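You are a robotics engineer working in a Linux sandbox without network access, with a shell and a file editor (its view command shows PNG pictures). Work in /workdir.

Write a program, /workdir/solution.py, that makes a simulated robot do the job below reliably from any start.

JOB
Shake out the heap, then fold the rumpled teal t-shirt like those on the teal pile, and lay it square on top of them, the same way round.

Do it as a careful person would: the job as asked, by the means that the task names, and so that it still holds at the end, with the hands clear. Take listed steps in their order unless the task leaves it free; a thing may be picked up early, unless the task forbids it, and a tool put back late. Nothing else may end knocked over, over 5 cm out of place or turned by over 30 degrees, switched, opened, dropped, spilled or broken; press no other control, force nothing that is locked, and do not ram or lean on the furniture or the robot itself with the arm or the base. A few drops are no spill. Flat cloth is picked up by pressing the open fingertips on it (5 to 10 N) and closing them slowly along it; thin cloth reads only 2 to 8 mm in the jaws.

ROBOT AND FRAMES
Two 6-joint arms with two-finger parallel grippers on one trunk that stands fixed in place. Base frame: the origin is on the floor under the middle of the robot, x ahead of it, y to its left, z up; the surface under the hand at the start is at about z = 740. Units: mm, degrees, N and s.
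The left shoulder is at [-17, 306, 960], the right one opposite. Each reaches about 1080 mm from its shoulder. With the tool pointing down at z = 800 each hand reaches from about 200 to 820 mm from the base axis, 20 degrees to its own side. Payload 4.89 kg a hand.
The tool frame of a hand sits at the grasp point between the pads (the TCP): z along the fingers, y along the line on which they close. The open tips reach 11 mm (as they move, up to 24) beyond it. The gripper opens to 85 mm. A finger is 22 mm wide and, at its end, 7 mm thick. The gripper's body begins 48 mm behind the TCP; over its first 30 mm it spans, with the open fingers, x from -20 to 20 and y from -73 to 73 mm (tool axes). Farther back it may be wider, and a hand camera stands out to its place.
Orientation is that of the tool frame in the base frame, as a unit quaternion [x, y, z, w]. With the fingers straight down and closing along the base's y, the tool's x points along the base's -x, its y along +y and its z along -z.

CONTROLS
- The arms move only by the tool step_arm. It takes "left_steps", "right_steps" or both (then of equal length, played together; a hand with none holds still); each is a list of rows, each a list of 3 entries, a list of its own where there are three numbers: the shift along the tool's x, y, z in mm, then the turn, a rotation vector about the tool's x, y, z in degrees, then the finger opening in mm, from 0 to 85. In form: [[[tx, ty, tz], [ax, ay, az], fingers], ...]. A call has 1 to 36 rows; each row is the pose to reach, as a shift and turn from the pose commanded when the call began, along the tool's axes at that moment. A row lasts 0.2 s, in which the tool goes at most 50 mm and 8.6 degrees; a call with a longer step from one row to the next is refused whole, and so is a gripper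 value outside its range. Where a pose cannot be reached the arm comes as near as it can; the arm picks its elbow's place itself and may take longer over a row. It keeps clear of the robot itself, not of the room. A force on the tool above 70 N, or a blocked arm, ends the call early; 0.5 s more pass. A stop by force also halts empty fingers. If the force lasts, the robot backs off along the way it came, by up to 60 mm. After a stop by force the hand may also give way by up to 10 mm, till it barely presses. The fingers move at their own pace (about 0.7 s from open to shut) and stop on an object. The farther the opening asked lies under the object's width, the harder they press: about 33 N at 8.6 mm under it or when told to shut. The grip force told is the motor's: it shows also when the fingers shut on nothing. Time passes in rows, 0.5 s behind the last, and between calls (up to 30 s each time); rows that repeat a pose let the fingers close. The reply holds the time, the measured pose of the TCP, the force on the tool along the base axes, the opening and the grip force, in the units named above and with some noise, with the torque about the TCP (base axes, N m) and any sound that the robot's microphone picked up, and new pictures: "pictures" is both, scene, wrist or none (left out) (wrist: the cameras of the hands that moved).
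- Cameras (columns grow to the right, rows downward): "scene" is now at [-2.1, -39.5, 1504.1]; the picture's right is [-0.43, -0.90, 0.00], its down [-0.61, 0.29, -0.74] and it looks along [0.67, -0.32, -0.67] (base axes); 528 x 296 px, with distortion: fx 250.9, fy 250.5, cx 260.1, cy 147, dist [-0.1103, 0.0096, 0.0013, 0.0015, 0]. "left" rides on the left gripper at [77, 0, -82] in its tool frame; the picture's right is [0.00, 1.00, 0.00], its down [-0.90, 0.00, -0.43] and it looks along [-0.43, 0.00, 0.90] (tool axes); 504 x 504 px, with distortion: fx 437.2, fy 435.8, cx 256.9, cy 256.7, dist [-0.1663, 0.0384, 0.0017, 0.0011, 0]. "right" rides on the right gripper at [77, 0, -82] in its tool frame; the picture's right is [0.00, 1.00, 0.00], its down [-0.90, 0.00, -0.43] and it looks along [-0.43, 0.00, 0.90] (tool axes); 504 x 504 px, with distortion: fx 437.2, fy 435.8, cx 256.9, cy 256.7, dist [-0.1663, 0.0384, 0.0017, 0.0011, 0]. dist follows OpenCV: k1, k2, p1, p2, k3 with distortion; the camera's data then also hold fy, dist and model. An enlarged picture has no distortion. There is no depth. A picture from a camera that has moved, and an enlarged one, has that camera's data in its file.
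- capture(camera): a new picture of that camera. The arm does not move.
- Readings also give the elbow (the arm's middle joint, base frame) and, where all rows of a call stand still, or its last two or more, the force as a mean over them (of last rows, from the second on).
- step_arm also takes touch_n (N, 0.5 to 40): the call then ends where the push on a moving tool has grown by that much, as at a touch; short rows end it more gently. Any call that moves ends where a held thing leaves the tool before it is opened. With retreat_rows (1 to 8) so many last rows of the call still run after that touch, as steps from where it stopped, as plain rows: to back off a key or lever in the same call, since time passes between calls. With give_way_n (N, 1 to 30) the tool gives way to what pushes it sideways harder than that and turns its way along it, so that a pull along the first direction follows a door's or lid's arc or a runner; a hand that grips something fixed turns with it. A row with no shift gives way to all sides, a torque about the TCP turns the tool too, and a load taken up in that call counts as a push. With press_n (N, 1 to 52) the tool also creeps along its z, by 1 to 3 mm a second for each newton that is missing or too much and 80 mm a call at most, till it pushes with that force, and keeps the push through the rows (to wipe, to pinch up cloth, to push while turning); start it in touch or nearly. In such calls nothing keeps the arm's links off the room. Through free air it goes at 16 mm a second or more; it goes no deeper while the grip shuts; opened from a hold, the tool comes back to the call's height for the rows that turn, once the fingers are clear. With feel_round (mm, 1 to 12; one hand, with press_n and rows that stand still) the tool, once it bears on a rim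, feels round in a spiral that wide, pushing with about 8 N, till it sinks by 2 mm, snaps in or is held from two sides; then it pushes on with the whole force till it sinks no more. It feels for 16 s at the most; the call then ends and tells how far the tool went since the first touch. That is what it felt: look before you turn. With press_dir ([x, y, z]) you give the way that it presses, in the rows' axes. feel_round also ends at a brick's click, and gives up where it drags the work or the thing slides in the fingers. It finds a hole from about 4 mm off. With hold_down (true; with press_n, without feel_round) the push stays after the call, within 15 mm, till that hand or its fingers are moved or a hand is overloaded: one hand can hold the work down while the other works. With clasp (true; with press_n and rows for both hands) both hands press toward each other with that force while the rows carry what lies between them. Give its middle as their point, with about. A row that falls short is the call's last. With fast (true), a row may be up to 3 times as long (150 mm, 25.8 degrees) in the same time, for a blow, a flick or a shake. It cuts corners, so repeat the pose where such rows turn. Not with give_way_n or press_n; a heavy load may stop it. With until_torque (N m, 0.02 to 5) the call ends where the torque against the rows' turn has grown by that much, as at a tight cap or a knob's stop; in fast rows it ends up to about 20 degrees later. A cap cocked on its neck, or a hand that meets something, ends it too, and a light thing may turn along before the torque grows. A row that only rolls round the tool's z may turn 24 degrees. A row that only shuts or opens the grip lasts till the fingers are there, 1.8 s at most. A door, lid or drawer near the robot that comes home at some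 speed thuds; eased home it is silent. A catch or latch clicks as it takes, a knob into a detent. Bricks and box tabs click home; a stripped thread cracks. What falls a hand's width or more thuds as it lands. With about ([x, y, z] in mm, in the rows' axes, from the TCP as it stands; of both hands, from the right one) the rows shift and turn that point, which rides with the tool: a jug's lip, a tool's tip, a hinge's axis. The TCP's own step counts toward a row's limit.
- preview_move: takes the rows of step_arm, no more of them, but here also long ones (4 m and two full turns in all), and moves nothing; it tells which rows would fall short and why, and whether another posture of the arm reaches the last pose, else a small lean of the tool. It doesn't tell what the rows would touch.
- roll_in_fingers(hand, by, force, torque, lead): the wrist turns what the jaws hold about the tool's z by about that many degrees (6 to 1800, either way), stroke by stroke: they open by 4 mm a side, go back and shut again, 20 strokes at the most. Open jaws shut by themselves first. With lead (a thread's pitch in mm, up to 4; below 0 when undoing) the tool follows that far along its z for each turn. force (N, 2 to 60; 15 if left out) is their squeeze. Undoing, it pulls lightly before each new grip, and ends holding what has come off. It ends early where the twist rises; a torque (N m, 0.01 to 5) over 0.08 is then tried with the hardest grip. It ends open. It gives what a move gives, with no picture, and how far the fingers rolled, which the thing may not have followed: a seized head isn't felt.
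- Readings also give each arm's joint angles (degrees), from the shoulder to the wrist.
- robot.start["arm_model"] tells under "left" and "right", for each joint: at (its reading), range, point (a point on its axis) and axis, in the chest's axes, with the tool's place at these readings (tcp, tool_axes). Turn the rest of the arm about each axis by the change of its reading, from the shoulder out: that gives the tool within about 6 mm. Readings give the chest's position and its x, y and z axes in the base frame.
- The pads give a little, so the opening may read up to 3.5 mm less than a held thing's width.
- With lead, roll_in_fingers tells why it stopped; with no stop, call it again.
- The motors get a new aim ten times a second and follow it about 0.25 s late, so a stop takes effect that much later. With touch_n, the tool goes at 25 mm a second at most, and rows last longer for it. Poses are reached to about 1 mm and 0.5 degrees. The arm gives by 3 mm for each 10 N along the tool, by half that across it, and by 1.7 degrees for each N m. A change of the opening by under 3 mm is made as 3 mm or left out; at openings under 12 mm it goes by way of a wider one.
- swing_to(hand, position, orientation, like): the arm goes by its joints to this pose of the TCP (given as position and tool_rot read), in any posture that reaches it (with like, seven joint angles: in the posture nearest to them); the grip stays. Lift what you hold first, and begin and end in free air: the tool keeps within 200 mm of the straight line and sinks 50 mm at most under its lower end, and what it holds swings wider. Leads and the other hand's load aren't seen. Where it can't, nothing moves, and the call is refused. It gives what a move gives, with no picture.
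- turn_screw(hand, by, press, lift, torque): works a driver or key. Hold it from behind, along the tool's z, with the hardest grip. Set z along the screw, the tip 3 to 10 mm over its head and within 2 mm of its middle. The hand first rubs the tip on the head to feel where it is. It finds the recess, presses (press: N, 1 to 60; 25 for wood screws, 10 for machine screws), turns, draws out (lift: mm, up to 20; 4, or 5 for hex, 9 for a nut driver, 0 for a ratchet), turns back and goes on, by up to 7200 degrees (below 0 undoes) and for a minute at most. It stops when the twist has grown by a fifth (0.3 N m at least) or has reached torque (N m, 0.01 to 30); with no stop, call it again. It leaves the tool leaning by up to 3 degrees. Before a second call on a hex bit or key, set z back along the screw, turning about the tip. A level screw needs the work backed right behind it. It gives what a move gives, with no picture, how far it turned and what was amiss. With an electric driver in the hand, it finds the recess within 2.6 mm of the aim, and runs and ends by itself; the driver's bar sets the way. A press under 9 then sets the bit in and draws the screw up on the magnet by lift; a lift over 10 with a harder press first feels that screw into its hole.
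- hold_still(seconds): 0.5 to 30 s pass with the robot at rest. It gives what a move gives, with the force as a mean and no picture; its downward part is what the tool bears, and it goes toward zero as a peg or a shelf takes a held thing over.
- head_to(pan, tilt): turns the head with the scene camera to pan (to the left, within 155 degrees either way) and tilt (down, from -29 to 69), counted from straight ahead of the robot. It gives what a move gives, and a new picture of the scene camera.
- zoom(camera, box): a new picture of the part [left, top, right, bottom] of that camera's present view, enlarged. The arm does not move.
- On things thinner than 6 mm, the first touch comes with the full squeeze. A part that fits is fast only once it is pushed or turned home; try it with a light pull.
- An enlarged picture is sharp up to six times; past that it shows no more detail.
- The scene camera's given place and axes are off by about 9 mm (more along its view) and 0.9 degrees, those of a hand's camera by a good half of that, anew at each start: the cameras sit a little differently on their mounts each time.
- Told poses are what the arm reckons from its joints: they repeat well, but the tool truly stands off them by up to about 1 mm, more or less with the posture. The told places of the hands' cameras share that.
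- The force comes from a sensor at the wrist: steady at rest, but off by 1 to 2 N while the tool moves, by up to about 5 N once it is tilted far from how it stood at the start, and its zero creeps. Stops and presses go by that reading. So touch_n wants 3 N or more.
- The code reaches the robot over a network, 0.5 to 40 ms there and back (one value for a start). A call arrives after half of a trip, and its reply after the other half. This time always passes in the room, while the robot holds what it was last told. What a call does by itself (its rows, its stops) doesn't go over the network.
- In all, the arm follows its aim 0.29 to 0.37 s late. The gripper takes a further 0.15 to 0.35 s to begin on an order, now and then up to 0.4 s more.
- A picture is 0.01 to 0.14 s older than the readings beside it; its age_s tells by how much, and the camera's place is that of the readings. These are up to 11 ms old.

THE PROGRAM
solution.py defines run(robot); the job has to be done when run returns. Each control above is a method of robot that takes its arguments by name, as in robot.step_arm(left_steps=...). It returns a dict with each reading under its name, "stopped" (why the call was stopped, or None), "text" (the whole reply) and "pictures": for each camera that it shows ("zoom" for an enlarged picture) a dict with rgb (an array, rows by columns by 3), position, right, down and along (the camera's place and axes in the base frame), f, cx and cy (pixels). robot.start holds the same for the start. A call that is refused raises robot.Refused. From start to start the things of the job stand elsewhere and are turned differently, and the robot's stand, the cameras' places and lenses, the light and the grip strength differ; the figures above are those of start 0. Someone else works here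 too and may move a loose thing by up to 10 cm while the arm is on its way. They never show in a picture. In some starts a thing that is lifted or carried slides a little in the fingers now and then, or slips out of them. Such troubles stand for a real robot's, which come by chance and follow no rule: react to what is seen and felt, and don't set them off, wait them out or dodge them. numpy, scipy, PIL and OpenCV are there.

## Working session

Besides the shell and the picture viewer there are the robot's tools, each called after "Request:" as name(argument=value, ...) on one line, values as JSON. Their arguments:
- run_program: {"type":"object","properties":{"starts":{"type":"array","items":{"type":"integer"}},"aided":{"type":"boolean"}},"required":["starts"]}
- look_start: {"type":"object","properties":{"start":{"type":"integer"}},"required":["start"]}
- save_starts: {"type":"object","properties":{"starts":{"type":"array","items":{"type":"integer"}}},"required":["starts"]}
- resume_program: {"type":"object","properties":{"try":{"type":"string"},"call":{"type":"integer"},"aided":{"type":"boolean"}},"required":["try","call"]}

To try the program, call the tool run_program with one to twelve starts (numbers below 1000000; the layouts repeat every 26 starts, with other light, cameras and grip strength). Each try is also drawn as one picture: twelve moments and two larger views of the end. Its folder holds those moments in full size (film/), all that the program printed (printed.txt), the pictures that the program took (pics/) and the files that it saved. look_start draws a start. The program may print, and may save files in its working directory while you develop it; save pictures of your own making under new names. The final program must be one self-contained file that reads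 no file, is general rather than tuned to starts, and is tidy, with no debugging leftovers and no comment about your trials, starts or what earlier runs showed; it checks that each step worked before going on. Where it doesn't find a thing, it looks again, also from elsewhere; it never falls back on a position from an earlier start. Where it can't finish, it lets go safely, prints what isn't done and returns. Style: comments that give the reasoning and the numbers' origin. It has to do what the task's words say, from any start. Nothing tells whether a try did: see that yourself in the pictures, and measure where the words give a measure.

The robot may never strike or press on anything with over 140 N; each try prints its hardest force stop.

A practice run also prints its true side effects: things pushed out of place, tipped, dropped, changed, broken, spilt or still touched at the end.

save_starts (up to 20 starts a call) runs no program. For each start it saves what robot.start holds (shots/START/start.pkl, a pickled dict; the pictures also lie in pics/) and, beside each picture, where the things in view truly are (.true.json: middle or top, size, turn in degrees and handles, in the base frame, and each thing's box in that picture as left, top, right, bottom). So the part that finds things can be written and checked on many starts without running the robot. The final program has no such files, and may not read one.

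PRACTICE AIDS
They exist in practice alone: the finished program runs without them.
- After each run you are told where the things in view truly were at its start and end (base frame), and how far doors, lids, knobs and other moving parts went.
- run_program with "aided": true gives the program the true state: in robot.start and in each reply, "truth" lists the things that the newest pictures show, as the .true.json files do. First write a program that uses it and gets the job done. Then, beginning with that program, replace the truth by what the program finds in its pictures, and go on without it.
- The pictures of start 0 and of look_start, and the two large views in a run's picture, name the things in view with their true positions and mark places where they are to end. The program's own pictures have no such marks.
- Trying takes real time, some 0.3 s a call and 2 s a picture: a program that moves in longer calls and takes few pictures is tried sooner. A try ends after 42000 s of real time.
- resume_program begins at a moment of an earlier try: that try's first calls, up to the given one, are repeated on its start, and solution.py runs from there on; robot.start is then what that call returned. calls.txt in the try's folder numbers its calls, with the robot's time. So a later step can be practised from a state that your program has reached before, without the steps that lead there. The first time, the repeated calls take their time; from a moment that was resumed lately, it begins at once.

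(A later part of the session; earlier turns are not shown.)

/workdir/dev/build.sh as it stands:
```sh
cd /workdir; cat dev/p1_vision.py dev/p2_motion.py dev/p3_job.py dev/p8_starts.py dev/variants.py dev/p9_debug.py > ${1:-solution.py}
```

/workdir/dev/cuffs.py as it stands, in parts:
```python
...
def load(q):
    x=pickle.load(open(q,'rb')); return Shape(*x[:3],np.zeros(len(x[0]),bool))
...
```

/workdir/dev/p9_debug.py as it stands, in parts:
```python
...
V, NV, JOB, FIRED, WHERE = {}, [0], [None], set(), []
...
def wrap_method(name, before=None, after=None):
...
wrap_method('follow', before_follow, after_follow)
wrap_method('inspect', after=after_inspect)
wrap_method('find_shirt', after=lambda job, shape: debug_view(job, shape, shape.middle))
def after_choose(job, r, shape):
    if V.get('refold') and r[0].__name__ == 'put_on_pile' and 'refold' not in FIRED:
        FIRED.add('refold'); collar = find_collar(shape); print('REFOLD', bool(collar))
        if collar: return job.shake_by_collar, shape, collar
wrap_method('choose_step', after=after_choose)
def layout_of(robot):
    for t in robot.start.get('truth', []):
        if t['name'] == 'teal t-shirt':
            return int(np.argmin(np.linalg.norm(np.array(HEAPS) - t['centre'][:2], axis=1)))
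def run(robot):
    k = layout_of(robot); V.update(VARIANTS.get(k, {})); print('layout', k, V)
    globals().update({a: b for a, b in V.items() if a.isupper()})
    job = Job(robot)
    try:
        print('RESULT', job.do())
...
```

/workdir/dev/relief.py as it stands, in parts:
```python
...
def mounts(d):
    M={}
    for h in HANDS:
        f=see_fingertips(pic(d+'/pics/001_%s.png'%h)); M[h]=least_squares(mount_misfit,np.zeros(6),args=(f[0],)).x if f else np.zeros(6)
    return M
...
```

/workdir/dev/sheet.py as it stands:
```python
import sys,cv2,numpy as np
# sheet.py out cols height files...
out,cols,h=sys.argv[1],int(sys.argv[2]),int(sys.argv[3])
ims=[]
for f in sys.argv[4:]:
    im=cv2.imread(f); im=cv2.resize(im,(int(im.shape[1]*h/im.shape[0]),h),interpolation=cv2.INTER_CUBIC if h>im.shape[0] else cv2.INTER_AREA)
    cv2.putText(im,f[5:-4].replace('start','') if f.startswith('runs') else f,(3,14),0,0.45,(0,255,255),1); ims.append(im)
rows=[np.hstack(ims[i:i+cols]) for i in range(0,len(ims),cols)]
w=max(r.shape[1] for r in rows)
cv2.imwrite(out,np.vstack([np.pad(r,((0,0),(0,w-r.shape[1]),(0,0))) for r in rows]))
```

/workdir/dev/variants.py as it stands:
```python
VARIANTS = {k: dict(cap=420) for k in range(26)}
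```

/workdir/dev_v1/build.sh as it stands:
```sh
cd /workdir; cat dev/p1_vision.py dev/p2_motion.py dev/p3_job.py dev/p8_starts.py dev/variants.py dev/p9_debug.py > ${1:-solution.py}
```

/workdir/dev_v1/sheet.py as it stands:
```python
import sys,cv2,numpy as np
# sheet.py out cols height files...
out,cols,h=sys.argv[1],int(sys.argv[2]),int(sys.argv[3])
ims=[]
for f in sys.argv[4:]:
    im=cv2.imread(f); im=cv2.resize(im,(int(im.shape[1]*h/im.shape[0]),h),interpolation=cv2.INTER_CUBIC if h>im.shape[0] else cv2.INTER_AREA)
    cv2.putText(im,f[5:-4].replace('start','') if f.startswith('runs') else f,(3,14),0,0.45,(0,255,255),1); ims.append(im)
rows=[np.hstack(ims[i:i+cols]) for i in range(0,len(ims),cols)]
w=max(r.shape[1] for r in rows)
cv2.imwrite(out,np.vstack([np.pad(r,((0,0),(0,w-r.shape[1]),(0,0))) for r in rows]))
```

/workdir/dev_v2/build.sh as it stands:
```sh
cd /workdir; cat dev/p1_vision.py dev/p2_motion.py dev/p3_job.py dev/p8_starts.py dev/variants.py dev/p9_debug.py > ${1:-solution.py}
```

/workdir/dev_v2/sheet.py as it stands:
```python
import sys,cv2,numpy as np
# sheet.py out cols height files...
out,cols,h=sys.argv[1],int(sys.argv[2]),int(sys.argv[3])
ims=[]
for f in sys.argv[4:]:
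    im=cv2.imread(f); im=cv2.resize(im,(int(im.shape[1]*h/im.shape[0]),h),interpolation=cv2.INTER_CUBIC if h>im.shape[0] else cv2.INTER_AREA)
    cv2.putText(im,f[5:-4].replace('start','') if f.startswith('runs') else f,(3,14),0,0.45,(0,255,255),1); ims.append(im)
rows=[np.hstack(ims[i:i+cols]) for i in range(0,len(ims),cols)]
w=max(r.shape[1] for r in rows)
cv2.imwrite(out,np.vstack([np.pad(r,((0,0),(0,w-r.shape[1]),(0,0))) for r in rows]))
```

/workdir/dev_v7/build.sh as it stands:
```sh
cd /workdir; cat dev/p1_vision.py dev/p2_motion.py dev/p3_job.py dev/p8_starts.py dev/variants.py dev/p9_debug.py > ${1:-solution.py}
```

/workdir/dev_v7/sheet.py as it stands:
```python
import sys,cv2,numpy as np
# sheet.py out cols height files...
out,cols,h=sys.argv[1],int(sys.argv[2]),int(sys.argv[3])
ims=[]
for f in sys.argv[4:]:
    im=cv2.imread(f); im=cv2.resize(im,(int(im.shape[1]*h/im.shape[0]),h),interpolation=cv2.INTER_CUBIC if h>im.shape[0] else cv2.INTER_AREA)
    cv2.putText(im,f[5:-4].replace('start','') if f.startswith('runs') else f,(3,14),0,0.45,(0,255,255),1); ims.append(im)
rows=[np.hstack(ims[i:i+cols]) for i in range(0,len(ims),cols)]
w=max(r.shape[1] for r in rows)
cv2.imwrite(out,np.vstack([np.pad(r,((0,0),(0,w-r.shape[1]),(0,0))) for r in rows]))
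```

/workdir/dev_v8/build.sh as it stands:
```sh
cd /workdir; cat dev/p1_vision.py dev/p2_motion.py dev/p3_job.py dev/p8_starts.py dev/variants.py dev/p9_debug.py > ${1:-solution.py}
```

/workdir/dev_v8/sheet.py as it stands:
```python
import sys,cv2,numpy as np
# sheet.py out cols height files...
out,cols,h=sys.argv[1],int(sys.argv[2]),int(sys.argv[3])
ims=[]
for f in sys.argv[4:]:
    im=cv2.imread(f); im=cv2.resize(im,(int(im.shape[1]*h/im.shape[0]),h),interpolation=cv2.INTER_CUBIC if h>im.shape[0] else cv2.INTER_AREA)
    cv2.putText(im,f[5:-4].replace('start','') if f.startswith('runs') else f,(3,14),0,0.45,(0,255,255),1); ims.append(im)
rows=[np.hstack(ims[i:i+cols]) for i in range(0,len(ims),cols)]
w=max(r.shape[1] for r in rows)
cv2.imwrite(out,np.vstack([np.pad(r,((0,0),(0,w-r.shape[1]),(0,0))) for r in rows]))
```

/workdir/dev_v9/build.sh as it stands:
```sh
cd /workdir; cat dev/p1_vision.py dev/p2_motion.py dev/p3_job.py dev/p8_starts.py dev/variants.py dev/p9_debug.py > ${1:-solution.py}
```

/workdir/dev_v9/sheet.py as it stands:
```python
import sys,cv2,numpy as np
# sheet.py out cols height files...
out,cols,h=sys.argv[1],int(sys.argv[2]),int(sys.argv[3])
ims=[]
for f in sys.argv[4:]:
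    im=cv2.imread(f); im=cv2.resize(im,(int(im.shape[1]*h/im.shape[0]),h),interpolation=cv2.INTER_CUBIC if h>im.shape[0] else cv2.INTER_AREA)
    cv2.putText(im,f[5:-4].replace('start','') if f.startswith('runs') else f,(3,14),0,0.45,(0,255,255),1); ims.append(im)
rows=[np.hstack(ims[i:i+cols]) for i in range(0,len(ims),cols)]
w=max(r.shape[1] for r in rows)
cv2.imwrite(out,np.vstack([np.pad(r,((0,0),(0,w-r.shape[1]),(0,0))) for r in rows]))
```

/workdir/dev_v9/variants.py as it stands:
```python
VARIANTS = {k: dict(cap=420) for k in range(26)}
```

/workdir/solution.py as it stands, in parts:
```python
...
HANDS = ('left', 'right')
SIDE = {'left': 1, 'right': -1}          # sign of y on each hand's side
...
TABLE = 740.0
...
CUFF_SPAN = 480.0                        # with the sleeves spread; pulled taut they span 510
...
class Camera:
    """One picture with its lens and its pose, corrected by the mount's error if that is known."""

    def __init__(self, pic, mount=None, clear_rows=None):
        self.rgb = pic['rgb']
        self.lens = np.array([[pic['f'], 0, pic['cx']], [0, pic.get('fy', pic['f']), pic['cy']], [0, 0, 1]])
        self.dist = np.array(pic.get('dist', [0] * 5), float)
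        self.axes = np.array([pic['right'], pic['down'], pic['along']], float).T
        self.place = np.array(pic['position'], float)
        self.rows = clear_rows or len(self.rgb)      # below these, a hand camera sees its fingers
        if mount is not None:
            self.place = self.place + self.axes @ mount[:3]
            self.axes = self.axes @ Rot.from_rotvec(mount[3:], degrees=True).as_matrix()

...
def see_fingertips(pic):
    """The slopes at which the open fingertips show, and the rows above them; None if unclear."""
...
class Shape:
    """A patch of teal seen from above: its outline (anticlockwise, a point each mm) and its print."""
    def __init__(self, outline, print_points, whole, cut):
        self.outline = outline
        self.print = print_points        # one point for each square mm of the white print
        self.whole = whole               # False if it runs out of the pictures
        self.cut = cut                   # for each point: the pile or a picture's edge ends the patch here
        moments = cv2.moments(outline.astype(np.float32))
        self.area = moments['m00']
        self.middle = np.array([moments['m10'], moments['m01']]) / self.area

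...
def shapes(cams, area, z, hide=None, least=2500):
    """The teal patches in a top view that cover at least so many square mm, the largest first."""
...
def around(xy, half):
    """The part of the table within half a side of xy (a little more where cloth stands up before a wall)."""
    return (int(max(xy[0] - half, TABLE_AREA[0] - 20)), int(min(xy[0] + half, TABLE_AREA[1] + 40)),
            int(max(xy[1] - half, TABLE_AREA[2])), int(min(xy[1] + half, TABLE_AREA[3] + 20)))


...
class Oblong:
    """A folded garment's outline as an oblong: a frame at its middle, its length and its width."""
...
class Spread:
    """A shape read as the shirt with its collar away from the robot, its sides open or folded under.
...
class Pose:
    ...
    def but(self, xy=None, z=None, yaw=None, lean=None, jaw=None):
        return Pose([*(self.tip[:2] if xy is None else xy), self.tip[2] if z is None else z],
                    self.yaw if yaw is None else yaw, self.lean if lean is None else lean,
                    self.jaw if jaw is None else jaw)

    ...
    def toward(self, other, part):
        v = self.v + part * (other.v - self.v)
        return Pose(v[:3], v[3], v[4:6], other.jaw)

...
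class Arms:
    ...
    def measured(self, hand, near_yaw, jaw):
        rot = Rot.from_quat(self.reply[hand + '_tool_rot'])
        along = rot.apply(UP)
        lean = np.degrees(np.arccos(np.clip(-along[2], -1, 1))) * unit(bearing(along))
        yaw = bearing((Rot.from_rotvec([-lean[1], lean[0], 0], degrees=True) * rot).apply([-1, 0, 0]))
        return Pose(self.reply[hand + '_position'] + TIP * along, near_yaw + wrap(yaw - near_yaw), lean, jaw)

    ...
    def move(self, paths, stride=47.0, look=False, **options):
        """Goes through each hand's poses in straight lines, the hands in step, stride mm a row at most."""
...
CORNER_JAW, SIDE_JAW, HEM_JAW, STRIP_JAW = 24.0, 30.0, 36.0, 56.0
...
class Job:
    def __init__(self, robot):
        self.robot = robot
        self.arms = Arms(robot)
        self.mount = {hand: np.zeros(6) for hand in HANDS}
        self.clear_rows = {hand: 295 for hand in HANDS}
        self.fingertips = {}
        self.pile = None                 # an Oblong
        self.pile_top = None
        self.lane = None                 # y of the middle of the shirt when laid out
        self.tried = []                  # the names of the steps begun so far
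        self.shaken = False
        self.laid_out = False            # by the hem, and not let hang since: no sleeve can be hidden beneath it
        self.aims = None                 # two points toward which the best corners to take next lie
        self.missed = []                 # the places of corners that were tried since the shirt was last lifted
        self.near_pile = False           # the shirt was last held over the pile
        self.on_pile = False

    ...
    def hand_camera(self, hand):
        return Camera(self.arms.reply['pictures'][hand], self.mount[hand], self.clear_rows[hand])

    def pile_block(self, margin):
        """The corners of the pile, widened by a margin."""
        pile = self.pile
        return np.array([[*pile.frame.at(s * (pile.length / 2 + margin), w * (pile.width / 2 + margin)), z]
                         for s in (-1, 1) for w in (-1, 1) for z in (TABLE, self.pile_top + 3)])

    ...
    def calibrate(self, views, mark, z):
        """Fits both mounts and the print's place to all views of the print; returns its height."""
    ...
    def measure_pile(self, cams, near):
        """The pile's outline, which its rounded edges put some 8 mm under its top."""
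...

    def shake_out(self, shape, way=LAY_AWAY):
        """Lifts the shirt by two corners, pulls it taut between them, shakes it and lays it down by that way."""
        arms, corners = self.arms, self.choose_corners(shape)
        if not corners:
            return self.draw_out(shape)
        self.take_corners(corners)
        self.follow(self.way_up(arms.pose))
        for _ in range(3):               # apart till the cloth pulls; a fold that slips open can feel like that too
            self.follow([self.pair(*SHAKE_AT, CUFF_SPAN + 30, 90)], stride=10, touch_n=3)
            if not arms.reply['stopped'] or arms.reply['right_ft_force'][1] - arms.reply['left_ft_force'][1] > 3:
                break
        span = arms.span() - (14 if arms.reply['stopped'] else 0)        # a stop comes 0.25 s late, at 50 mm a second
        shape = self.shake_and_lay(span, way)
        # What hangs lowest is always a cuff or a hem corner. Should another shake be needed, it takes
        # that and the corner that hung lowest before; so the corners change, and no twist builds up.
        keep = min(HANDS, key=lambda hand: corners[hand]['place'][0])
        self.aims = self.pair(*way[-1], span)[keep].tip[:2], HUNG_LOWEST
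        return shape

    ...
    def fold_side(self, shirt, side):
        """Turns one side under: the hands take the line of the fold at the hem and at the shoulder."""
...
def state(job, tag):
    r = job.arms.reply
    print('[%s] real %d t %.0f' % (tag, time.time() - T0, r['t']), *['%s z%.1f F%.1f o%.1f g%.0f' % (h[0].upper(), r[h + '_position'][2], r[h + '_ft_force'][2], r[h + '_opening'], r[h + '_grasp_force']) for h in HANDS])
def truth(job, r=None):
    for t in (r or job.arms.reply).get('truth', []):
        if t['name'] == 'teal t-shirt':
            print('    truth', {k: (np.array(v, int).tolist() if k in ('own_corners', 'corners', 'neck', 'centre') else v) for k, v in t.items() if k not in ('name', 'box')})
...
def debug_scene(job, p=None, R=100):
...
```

View /workdir/view/a.png

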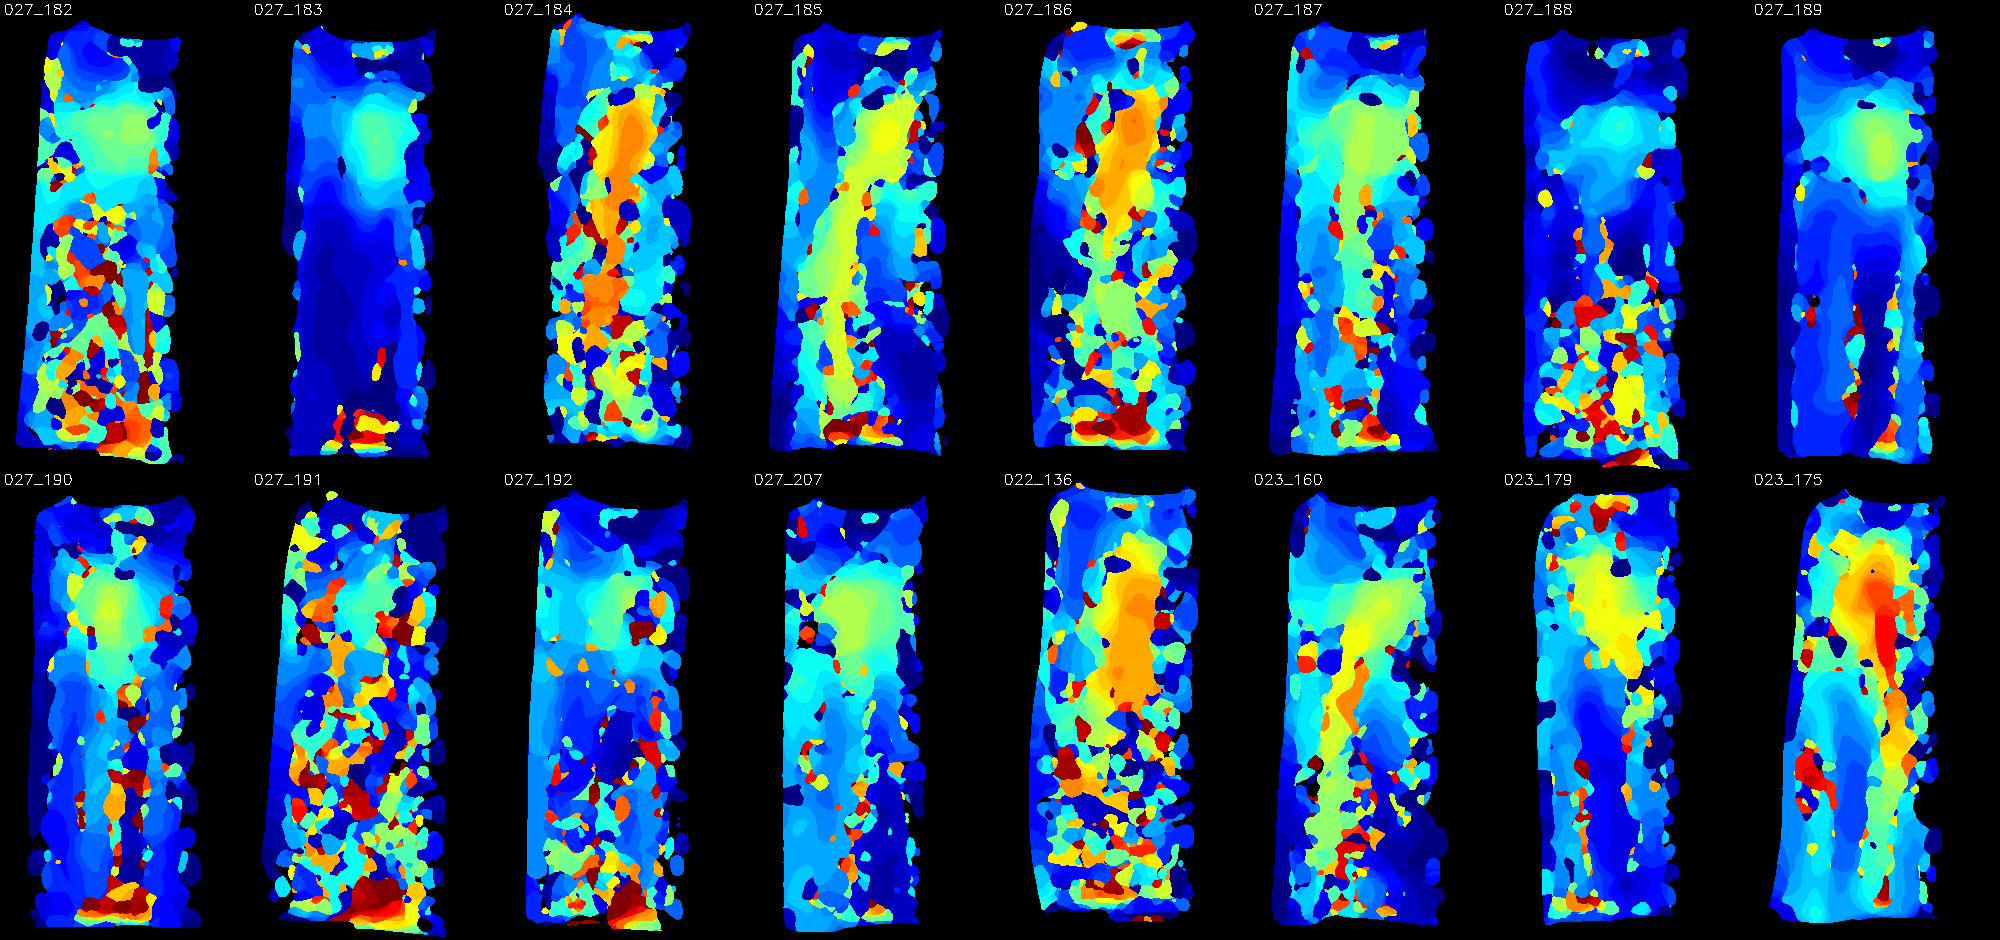

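```bash
cd /workdir; cat > dev/state.py <<'E'
"""state.py run ... : prints STATES = {heap xy or t: job state} rebuilt from a run's pictures"""
import sys,glob,json,re,pickle,base64,zlib
for f in ('p1_vision','p2_motion','p3_job'): exec(open('/workdir/dev/%s.py'%f).read())
def pic(q):
    d=json.load(open(q[:-3]+'json')); d['rgb']=cv2.imread(q)[:,:,::-1].copy(); return d
S={}
for d in sys.argv[1:]:
    job=Job.__new__(Job); job.mount={h:np.zeros(6) for h in HANDS}; job.clear_rows={h:295 for h in HANDS}; job.fingertips={}
    for h in HANDS:
        f=see_fingertips(pic(d+'/pics/001_%s.png'%h))
        if f: job.fingertips[h],job.clear_rows[h]=f; job.mount[h]=least_squares(mount_misfit,np.zeros(6),args=(f[0],)).x
    files=sorted(glob.glob(d+'/pics/*.png')); i=[k for k,q in enumerate(files) if 'zoom' in q][0]
    printed=[s for s in shapes([Camera(pic(files[i]))],(190,990,-890,590),785) if len(s.print)>300]
    mark=max(printed,key=lambda s:s.area/len(s.outline)**2).print.mean(axis=0)
    views=[(q.split('_')[-1][:-4],pic(q)) for q in files[i+1:i+5] if 'scene' not in q]
    job.pile_top=job.calibrate(views,mark,785.)
    p=job.measure_pile([Camera(q,job.mount[h],job.clear_rows[h]) for h,q in views if h=='right'],mark); job.pile=p
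    lane=float(np.clip(job.pile_block(20)[:,1].max()+CUFF_SPAN/2,100,160))
    S[d]=dict(mount={h:m.tolist() for h,m in job.mount.items()},clear_rows=job.clear_rows,pile_top=float(job.pile_top),lane=lane,outline=p.shape.outline.round(1).tolist(),along=p.frame.along.tolist(),
              times=[float(l.split()[1]) for l in open(d+'/calls.txt') if l[0].isdigit()],first=pic(d+'/pics/000_left.png')['dist'])
    print('#',d,p.frame.origin,p.width,job.pile_top,lane)
print('STATES =',repr(S))
E
python3 dev/state.py runs/027_start18[4562] runs/023_start160 runs/022_start136 > dev/p7_states.py; grep '^#' dev/p7_states.py
cat > dev/p9_resume.py <<'E'


def resumed(robot):
    job = Job(robot); cam = robot.start['pictures']['left']
    name = min(STATES, key=lambda d: np.abs(np.subtract(STATES[d]['first'], cam['dist'])).sum()); st = STATES[name]; print('resumed', name, robot.start['t'])
    job.mount = {h: np.array(m) for h, m in st['mount'].items()}; job.clear_rows = st['clear_rows']; job.pile_top, job.lane = st['pile_top'], st['lane']
    o = np.array(st['outline']); job.pile = Oblong(Shape(o, o[:5], True, np.zeros(len(o), bool)), np.array(st['along']))
    job.shaken = job.laid_out = True; job.tried = ['shake_out', 'lay_out']
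    for h in HANDS: job.arms.pose[h] = job.arms.measured(h, -90 * SIDE[h], CORNER_JAW)
    return job, shapes([job.hand_camera(h) for h in HANDS], around([510, job.lane], 340), TABLE + 6, job.pile_block(8))[0]
E
cat > dev/x1.py <<'E'
def run(robot):
    job, shape = resumed(robot)
    inner = Job.follow
    def follow(job, stages, **k):
        for st in stages:
            a = dict(job.arms.pose)
            for part in ((1,) if k.get('stride') == 40 else (0.5, 1)):
                job.arms.move({h: a[h].toward(st[h], part) for h in HANDS}, look=True, **k); state(job, 'stage'); truth(job); debug_scene(job, [500, job.lane, 800], 110)
    Job.follow = follow
    job.fold_side(Spread(shape), -1)
    for _ in range(40): print(' ' * 100)
E
sh dev/build.sh; cat dev/p7_states.py dev/p9_resume.py dev/x1.py >> solution.py; grep -o "'first': [^]]*" dev/p7_states.py; for r in 027_start184 027_start185 027_start186 023_start160 022_start136; do echo $r $(grep '>> fold_side' runs/$r/printed.txt | head -2| awk '{print $4}' | while read t; do grep " $t s" runs/$r/calls.txt | cut -d' ' -f1,2; done); done
```

```text
# runs/027_start182 [ 396.34715505 -273.74630083] 181.5700194606166 781.4533897193392 100.0
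# runs/027_start184 [ 409.18739603 -311.19364008] 182.07062812529892 777.5503984911562 100.0
# runs/027_start185 [ 422.80410601 -344.64966818] 182.97492776787522 777.7390723450592 100.0
# runs/027_start186 [ 393.53378279 -333.90680281] 184.1664561247868 778.169305033337 100.0
# runs/023_start160 [ 392.79362732 -333.66237228] 184.01242824581894 780.0415535020862 100.0
# runs/022_start136 [ 414.80336131 -274.63989583] 185.652005894098 780.7093391114366 119.28205444294169
'first': [-0.1663, 0.0384, 0.0017, 0.0011, 0
'first': [-0.1663, 0.0384, 0.0017, 0.0011, 0
'first': [-0.1663, 0.0384, 0.0017, 0.0011, 0
'first': [-0.1663, 0.0384, 0.0017, 0.0011, 0
'first': [-0.1663, 0.0384, 0.0017, 0.0011, 0
'first': [-0.1663, 0.0384, 0.0017, 0.0011, 0
027_start184 33 83.4 40 107.0
027_start185 32 86.4 39 109.2
027_start186 32 82.7 39 105.4
023_start160 31 84.8 38 107.6
022_start136 31 90.2 38 113.4
```

```bash
cd /workdir; python3 - <<'E'
s=open('dev/p9_resume.py').read()
s=s.replace("name = min(STATES, key=lambda d: np.abs(np.subtract(STATES[d]['first'], cam['dist'])).sum())","name = 'runs/' + WHICH[min(WHICH, key=lambda t: abs(t - robot.start['t']))]").replace("; cam = robot.start['pictures']['left']","")
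s=s.replace("def resumed","WHICH = {107.0: '027_start184', 109.2: '027_start185', 105.4: '027_start186', 107.6: '023_start160', 113.4: '022_start136'}\ndef resumed")
open('dev/p9_resume.py','w').write(s)
E
cat > dev/xb.sh <<'E'
cd /workdir; sh dev/build.sh; cat dev/p7_states.py dev/p9_resume.py dev/$1 >> solution.py; python3 -c "import ast;ast.parse(open('solution.py').read())"
E
sh dev/xb.sh x1.py
```

```text
(no output)
```

Request:
resume_program(try="027_start184", call=40, aided=true)

```text
start 184: the program ran to its end; ended at 132 s after 21 calls; force stops 0; side effects: none; picture: runs/028_start184/film.png
truly, at the start (base frame, mm): teal t-shirt middle [672.0, -384.0, 772.0], its own corners (two of the hem, then the upper outer ends) [[593.0, -375.0, 741.0], [666.0, -380.0, 741.0], [703.0, -490.0, 741.0], [631.0, -299.0, 741.0]], the middle of its top edge [750.0, -422.0, 745.0], 21% lying open; folded teal t-shirt middle [413.0, -309.0, 777.0], turned -83.0 degrees; folded teal t-shirt middle [415.0, -313.0, 756.0], turned -86.0 degrees; shirt board middle [412.0, -314.0, 743.0], turned -85.0 degrees
truly, at the end (base frame, mm): teal t-shirt middle [515.0, 83.0, 750.0], its own corners (two of the hem, then the upper outer ends) [[290.0, 129.0, 742.0], [291.0, 55.0, 742.0], [635.0, 93.0, 748.0], [584.0, 42.0, 749.0]], the middle of its top edge [720.0, 85.0, 745.0], 50% lying open; folded teal t-shirt middle [413.0, -309.0, 777.0], turned -83.0 degrees
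```

```bash
cd /workdir; d=runs/028_start184; grep -v '^ *$' $d/printed.txt | sed '/solution.py/,$d' | cut -c1-230; ls $d/pics/*.png | xargs -n1 basename | tr '\n' ' '; python3 dev/sheet.py view/a.png 5 400 $(ls $d/pics/*_right.png | tail -10) $(ls $d/side*.png)
```

```text
resumed runs/027_start184 107.0
>> fold_side t 107.0 -1
    shift [306.  16.] [0. 1.] 2.0
    shift [679.   5.] [2. 0.] 1.9
[pinched] real 581 t 114 L z766.1 F6.3 o2.0 g33 R z767.2 F6.5 o3.6 g33
[stage] real 606 t 116 L z847.4 F0.0 o2.0 g33 R z848.1 F-0.1 o3.6 g32
    truth {'centre': [515, 95, 767], 'corners': [[705, 167, 745], [285, 196, 753], [293, 69, 798], [623, -24, 742]], 'top_z': 835.0, 'own_corners': [[288, 135, 742], [292, 72, 788], [623, -24, 742], [584, 65, 754]], 'lies_open': 0
[stage] real 633 t 117 L z931.7 F-0.3 o2.0 g33 R z931.8 F-0.6 o3.6 g32
    truth {'centre': [515, 148, 810], 'corners': [[721, 172, 872], [285, 205, 742], [292, 87, 742], [627, 65, 749]], 'top_z': 919.0, 'own_corners': [[289, 135, 742], [296, 147, 869], [633, 117, 774], [583, 66, 754]], 'lies_open': 
[stage] real 651 t 118 L z912.8 F0.4 o2.0 g33 R z912.5 F0.1 o3.6 g33
    truth {'centre': [515, 147, 797], 'corners': [[721, 170, 853], [285, 205, 742], [292, 87, 742], [722, 149, 763]], 'top_z': 900.0, 'own_corners': [[289, 135, 742], [296, 145, 850], [633, 120, 755], [583, 66, 754]], 'lies_open':
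[stage] real 666 t 120 L z892.9 F0.1 o2.0 g33 R z893.5 F0.7 o3.6 g32
    truth {'centre': [516, 146, 786], 'corners': [[723, 168, 835], [285, 205, 742], [291, 87, 742], [723, 139, 754]], 'top_z': 880.0, 'own_corners': [[289, 135, 742], [296, 145, 830], [634, 121, 748], [583, 66, 754]], 'lies_open':
[stage] real 682 t 121 L z857.6 F0.0 o2.0 g33 R z857.7 F0.5 o3.6 g33
    truth {'centre': [515, 130, 770], 'corners': [[711, 172, 748], [285, 205, 742], [292, 87, 742], [687, 95, 810]], 'top_z': 845.0, 'own_corners': [[289, 135, 742], [294, 115, 793], [634, 121, 750], [583, 66, 754]], 'lies_open': 
[stage] real 699 t 123 L z822.3 F0.0 o2.0 g33 R z822.4 F0.4 o3.6 g33
    truth {'centre': [515, 118, 758], 'corners': [[711, 172, 748], [285, 205, 742], [294, 66, 783], [692, 64, 794]], 'top_z': 810.0, 'own_corners': [[289, 134, 742], [296, 76, 754], [634, 121, 749], [583, 65, 754]], 'lies_open': 0
[stage] real 715 t 124 L z796.5 F0.0 o2.0 g33 R z797.2 F0.6 o3.6 g33
    truth {'centre': [515, 107, 754], 'corners': [[710, 172, 748], [285, 204, 742], [294, 37, 753], [701, 40, 772]], 'top_z': 785.0, 'own_corners': [[289, 134, 742], [292, 65, 741], [635, 117, 748], [584, 60, 751]], 'lies_open': 0
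[stage] real 733 t 126 L z770.5 F0.9 o2.0 g33 R z771.1 F1.3 o3.6 g33
    truth {'centre': [515, 83, 750], 'corners': [[710, 154, 747], [288, 195, 749], [293, 7, 741], [701, 5, 746]], 'top_z': 772.0, 'own_corners': [[289, 129, 742], [291, 51, 742], [635, 94, 748], [585, 42, 748]], 'lies_open': 0.5, 
[survey 9] real 757 t 132 L z1114.1 F-0.2 o24.0 g0 R z1114.2 F0.1 o23.6 g0
    truth {'centre': [515, 83, 750], 'corners': [[711, 151, 747], [288, 196, 749], [290, 2, 743], [695, -1, 747]], 'top_z': 772.0, 'own_corners': [[290, 129, 742], [291, 55, 742], [635, 93, 748], [584, 42, 749]], 'lies_open': 0.5,
    spread True 429.4 [292.2 112.7] -4.2 L [84. 84. 80. 77. 77. 78.] R [112. 102.  94.  90.  92.  94.] hem False
056_left.png 056_right.png 058_left.png 058_right.png 062_left.png 062_right.png 063_zoom.png 064_left.png 064_right.png 065_zoom.png 066_left.png 066_right.png 067_zoom.png 068_left.png 068_right.png 069_zoom.png 070_left.png 070_right.png 072_zoom.png 073_left.png 073_right.png 074_zoom.png 075_left.png 075_right.png 076_zoom.png 077_left.png 077_right.png 078_zoom.png 081_left.png 081_right.png 
```

View /workdir/view/a.png

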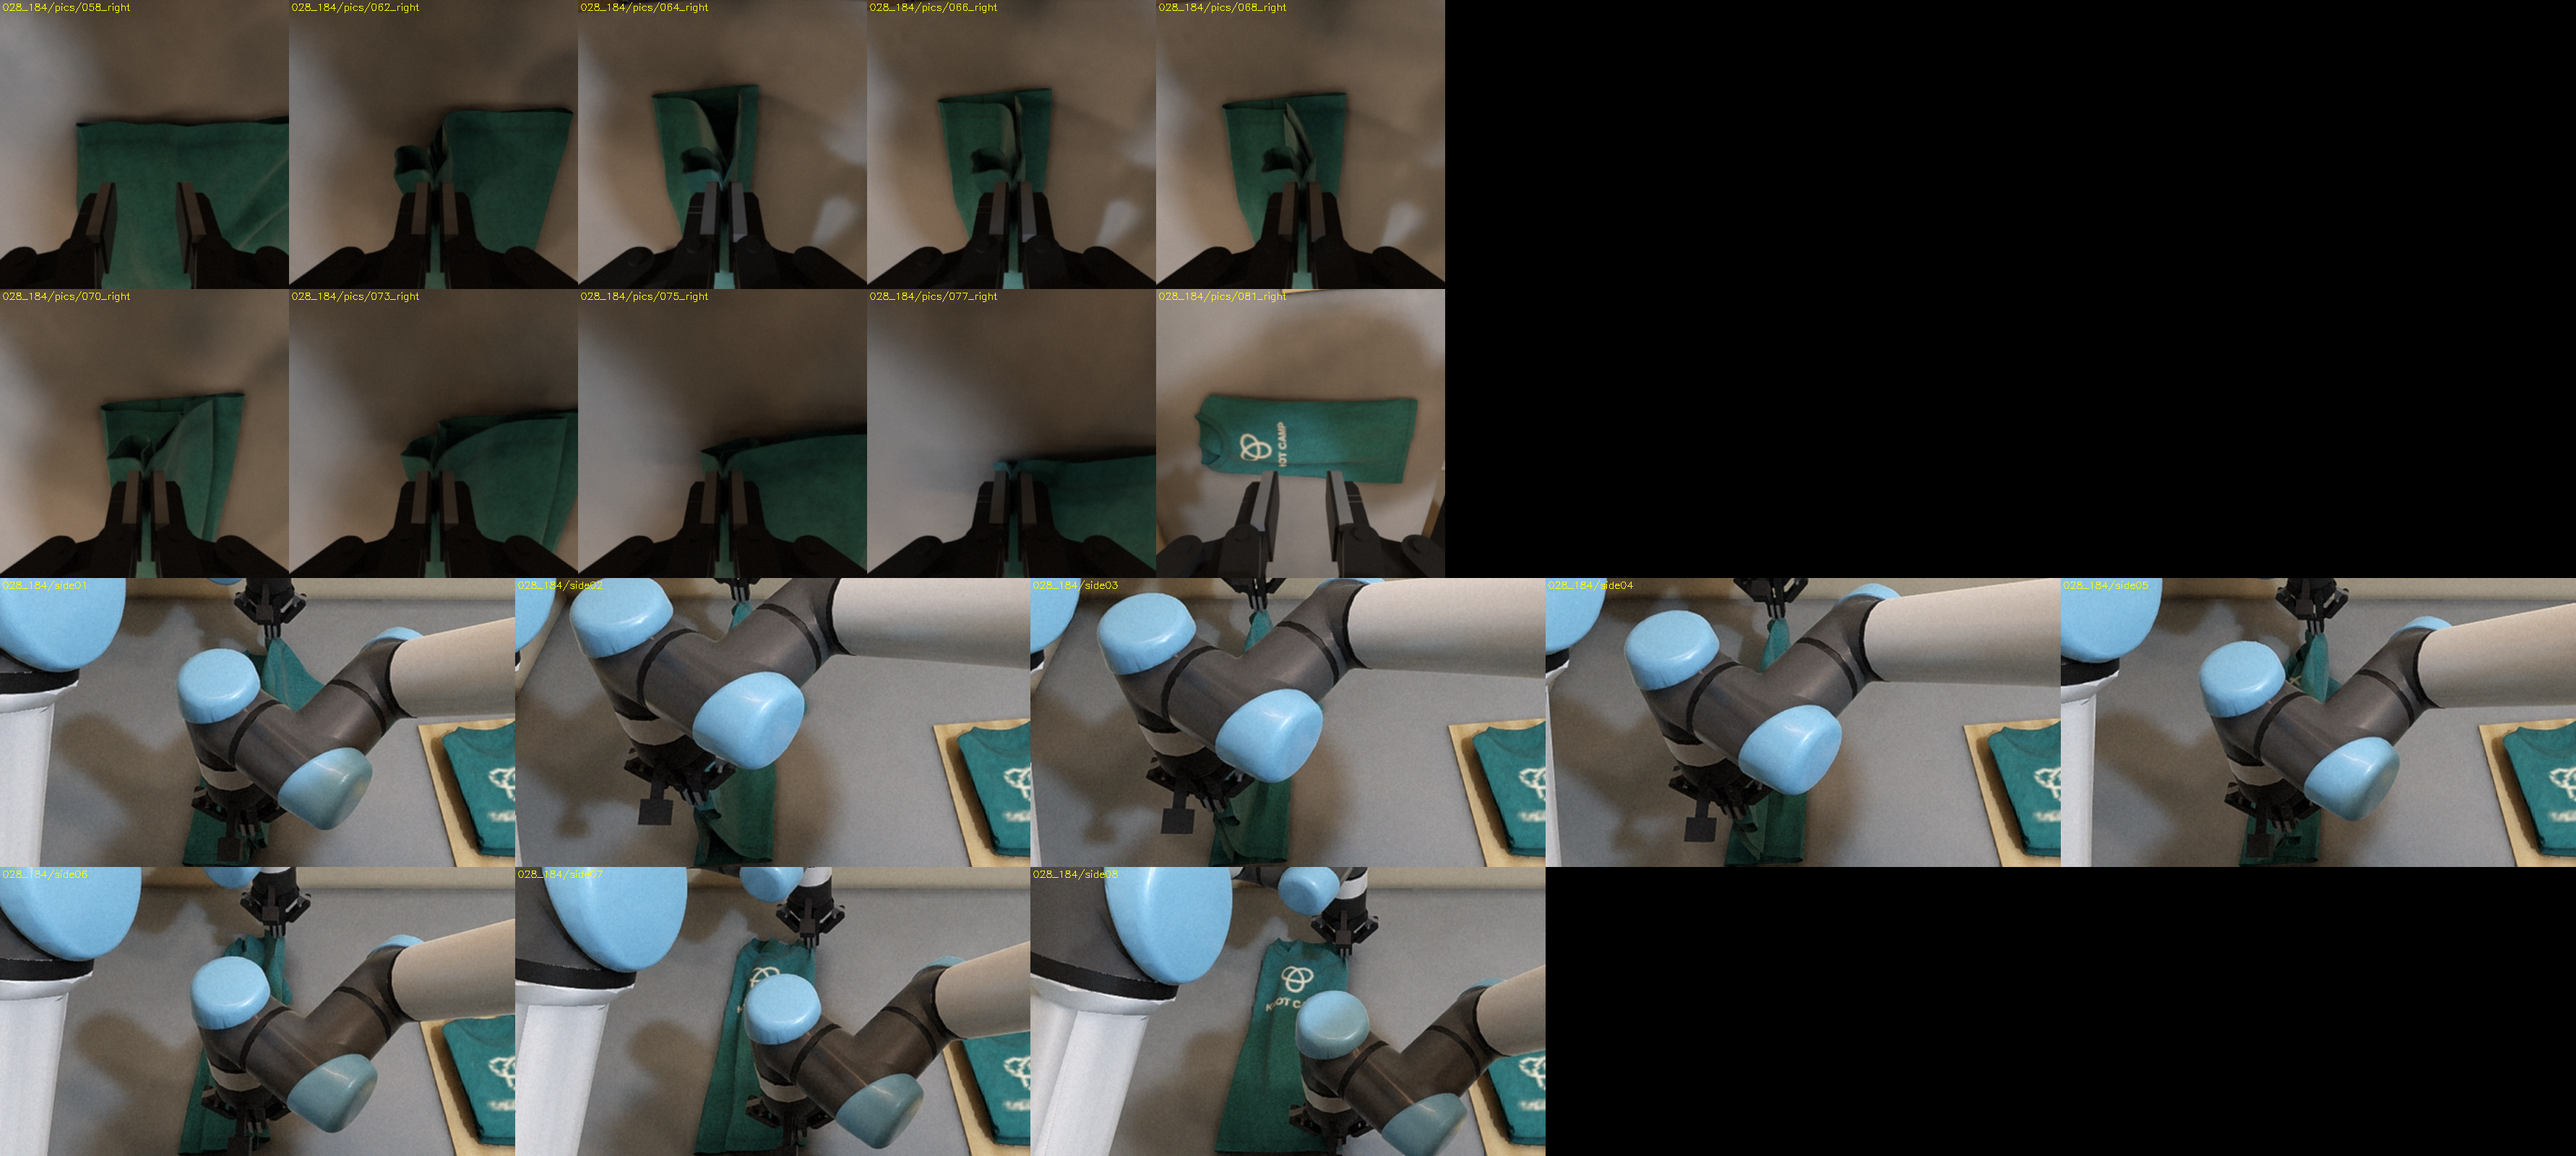

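```bash
cd /workdir; python3 - <<'E'
s=open('dev/p9_debug.py').read()
s=s.replace("""wrap_method('inspect', after=after_inspect)
""","""wrap_method('inspect', after=after_inspect)
def follow_looking(job, stages, inner=Job.follow, **k):
    if WHERE and WHERE[-1][0] == 'fold_side' and k.get('stride') == 40:
        inner(job, stages, look=True, **k); state(job, 'lifted')
        for t in job.arms.reply.get('truth', []):
            if t['name'] == 'teal t-shirt': print('    lifted', np.array(t['corners'], int).tolist(), np.array(t['own_corners'], int).tolist())
        near = min(HANDS, key=lambda h: job.arms.pose[h].tip[0]); print('    tips', job.arms.pose[near].tip)
        cv2.imwrite('lift%02d.png' % NV[0], job.arms.reply['pictures'][near]['rgb'][:, :, ::-1])
    else: inner(job, stages, **k)
Job.follow = follow_looking
def take_varied(job, shape, poses, *a, inner=Job.take, **k):
    if WHERE and WHERE[-1][0] == 'fold_side' and V.get('hemjaw') and all(poses.values()):
        near = min(HANDS, key=lambda h: poses[h].tip[0]); poses[near] = poses[near].but(jaw=V['hemjaw'])
    return inner(job, shape, poses, *a, **k)
Job.take = take_varied
""")
open('dev/p9_debug.py','w').write(s)
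E
echo 'VARIANTS = {k: dict(cap=200, noredo=True, watch=False, hemjaw=40 * (k % 2)) for k in range(26)}' > dev/variants.py
sh dev/build.sh; python3 dev/mock.py solution.py 11 2>&1 | grep -E 'MOCK|RESULT|Trace|Error|lifted|tips'
```

```text
[lifted] real 1 t 71 L z964.0 F0.0 o4.0 g30 R z964.0 F0.0 o4.0 g30
    tips [297.2  13.7 940. ]
[lifted] real 1 t 87 L z932.0 F0.0 o4.0 g30 R z932.0 F0.0 o4.0 g30
    tips [296.8 160.7 908. ]
RESULT None
```

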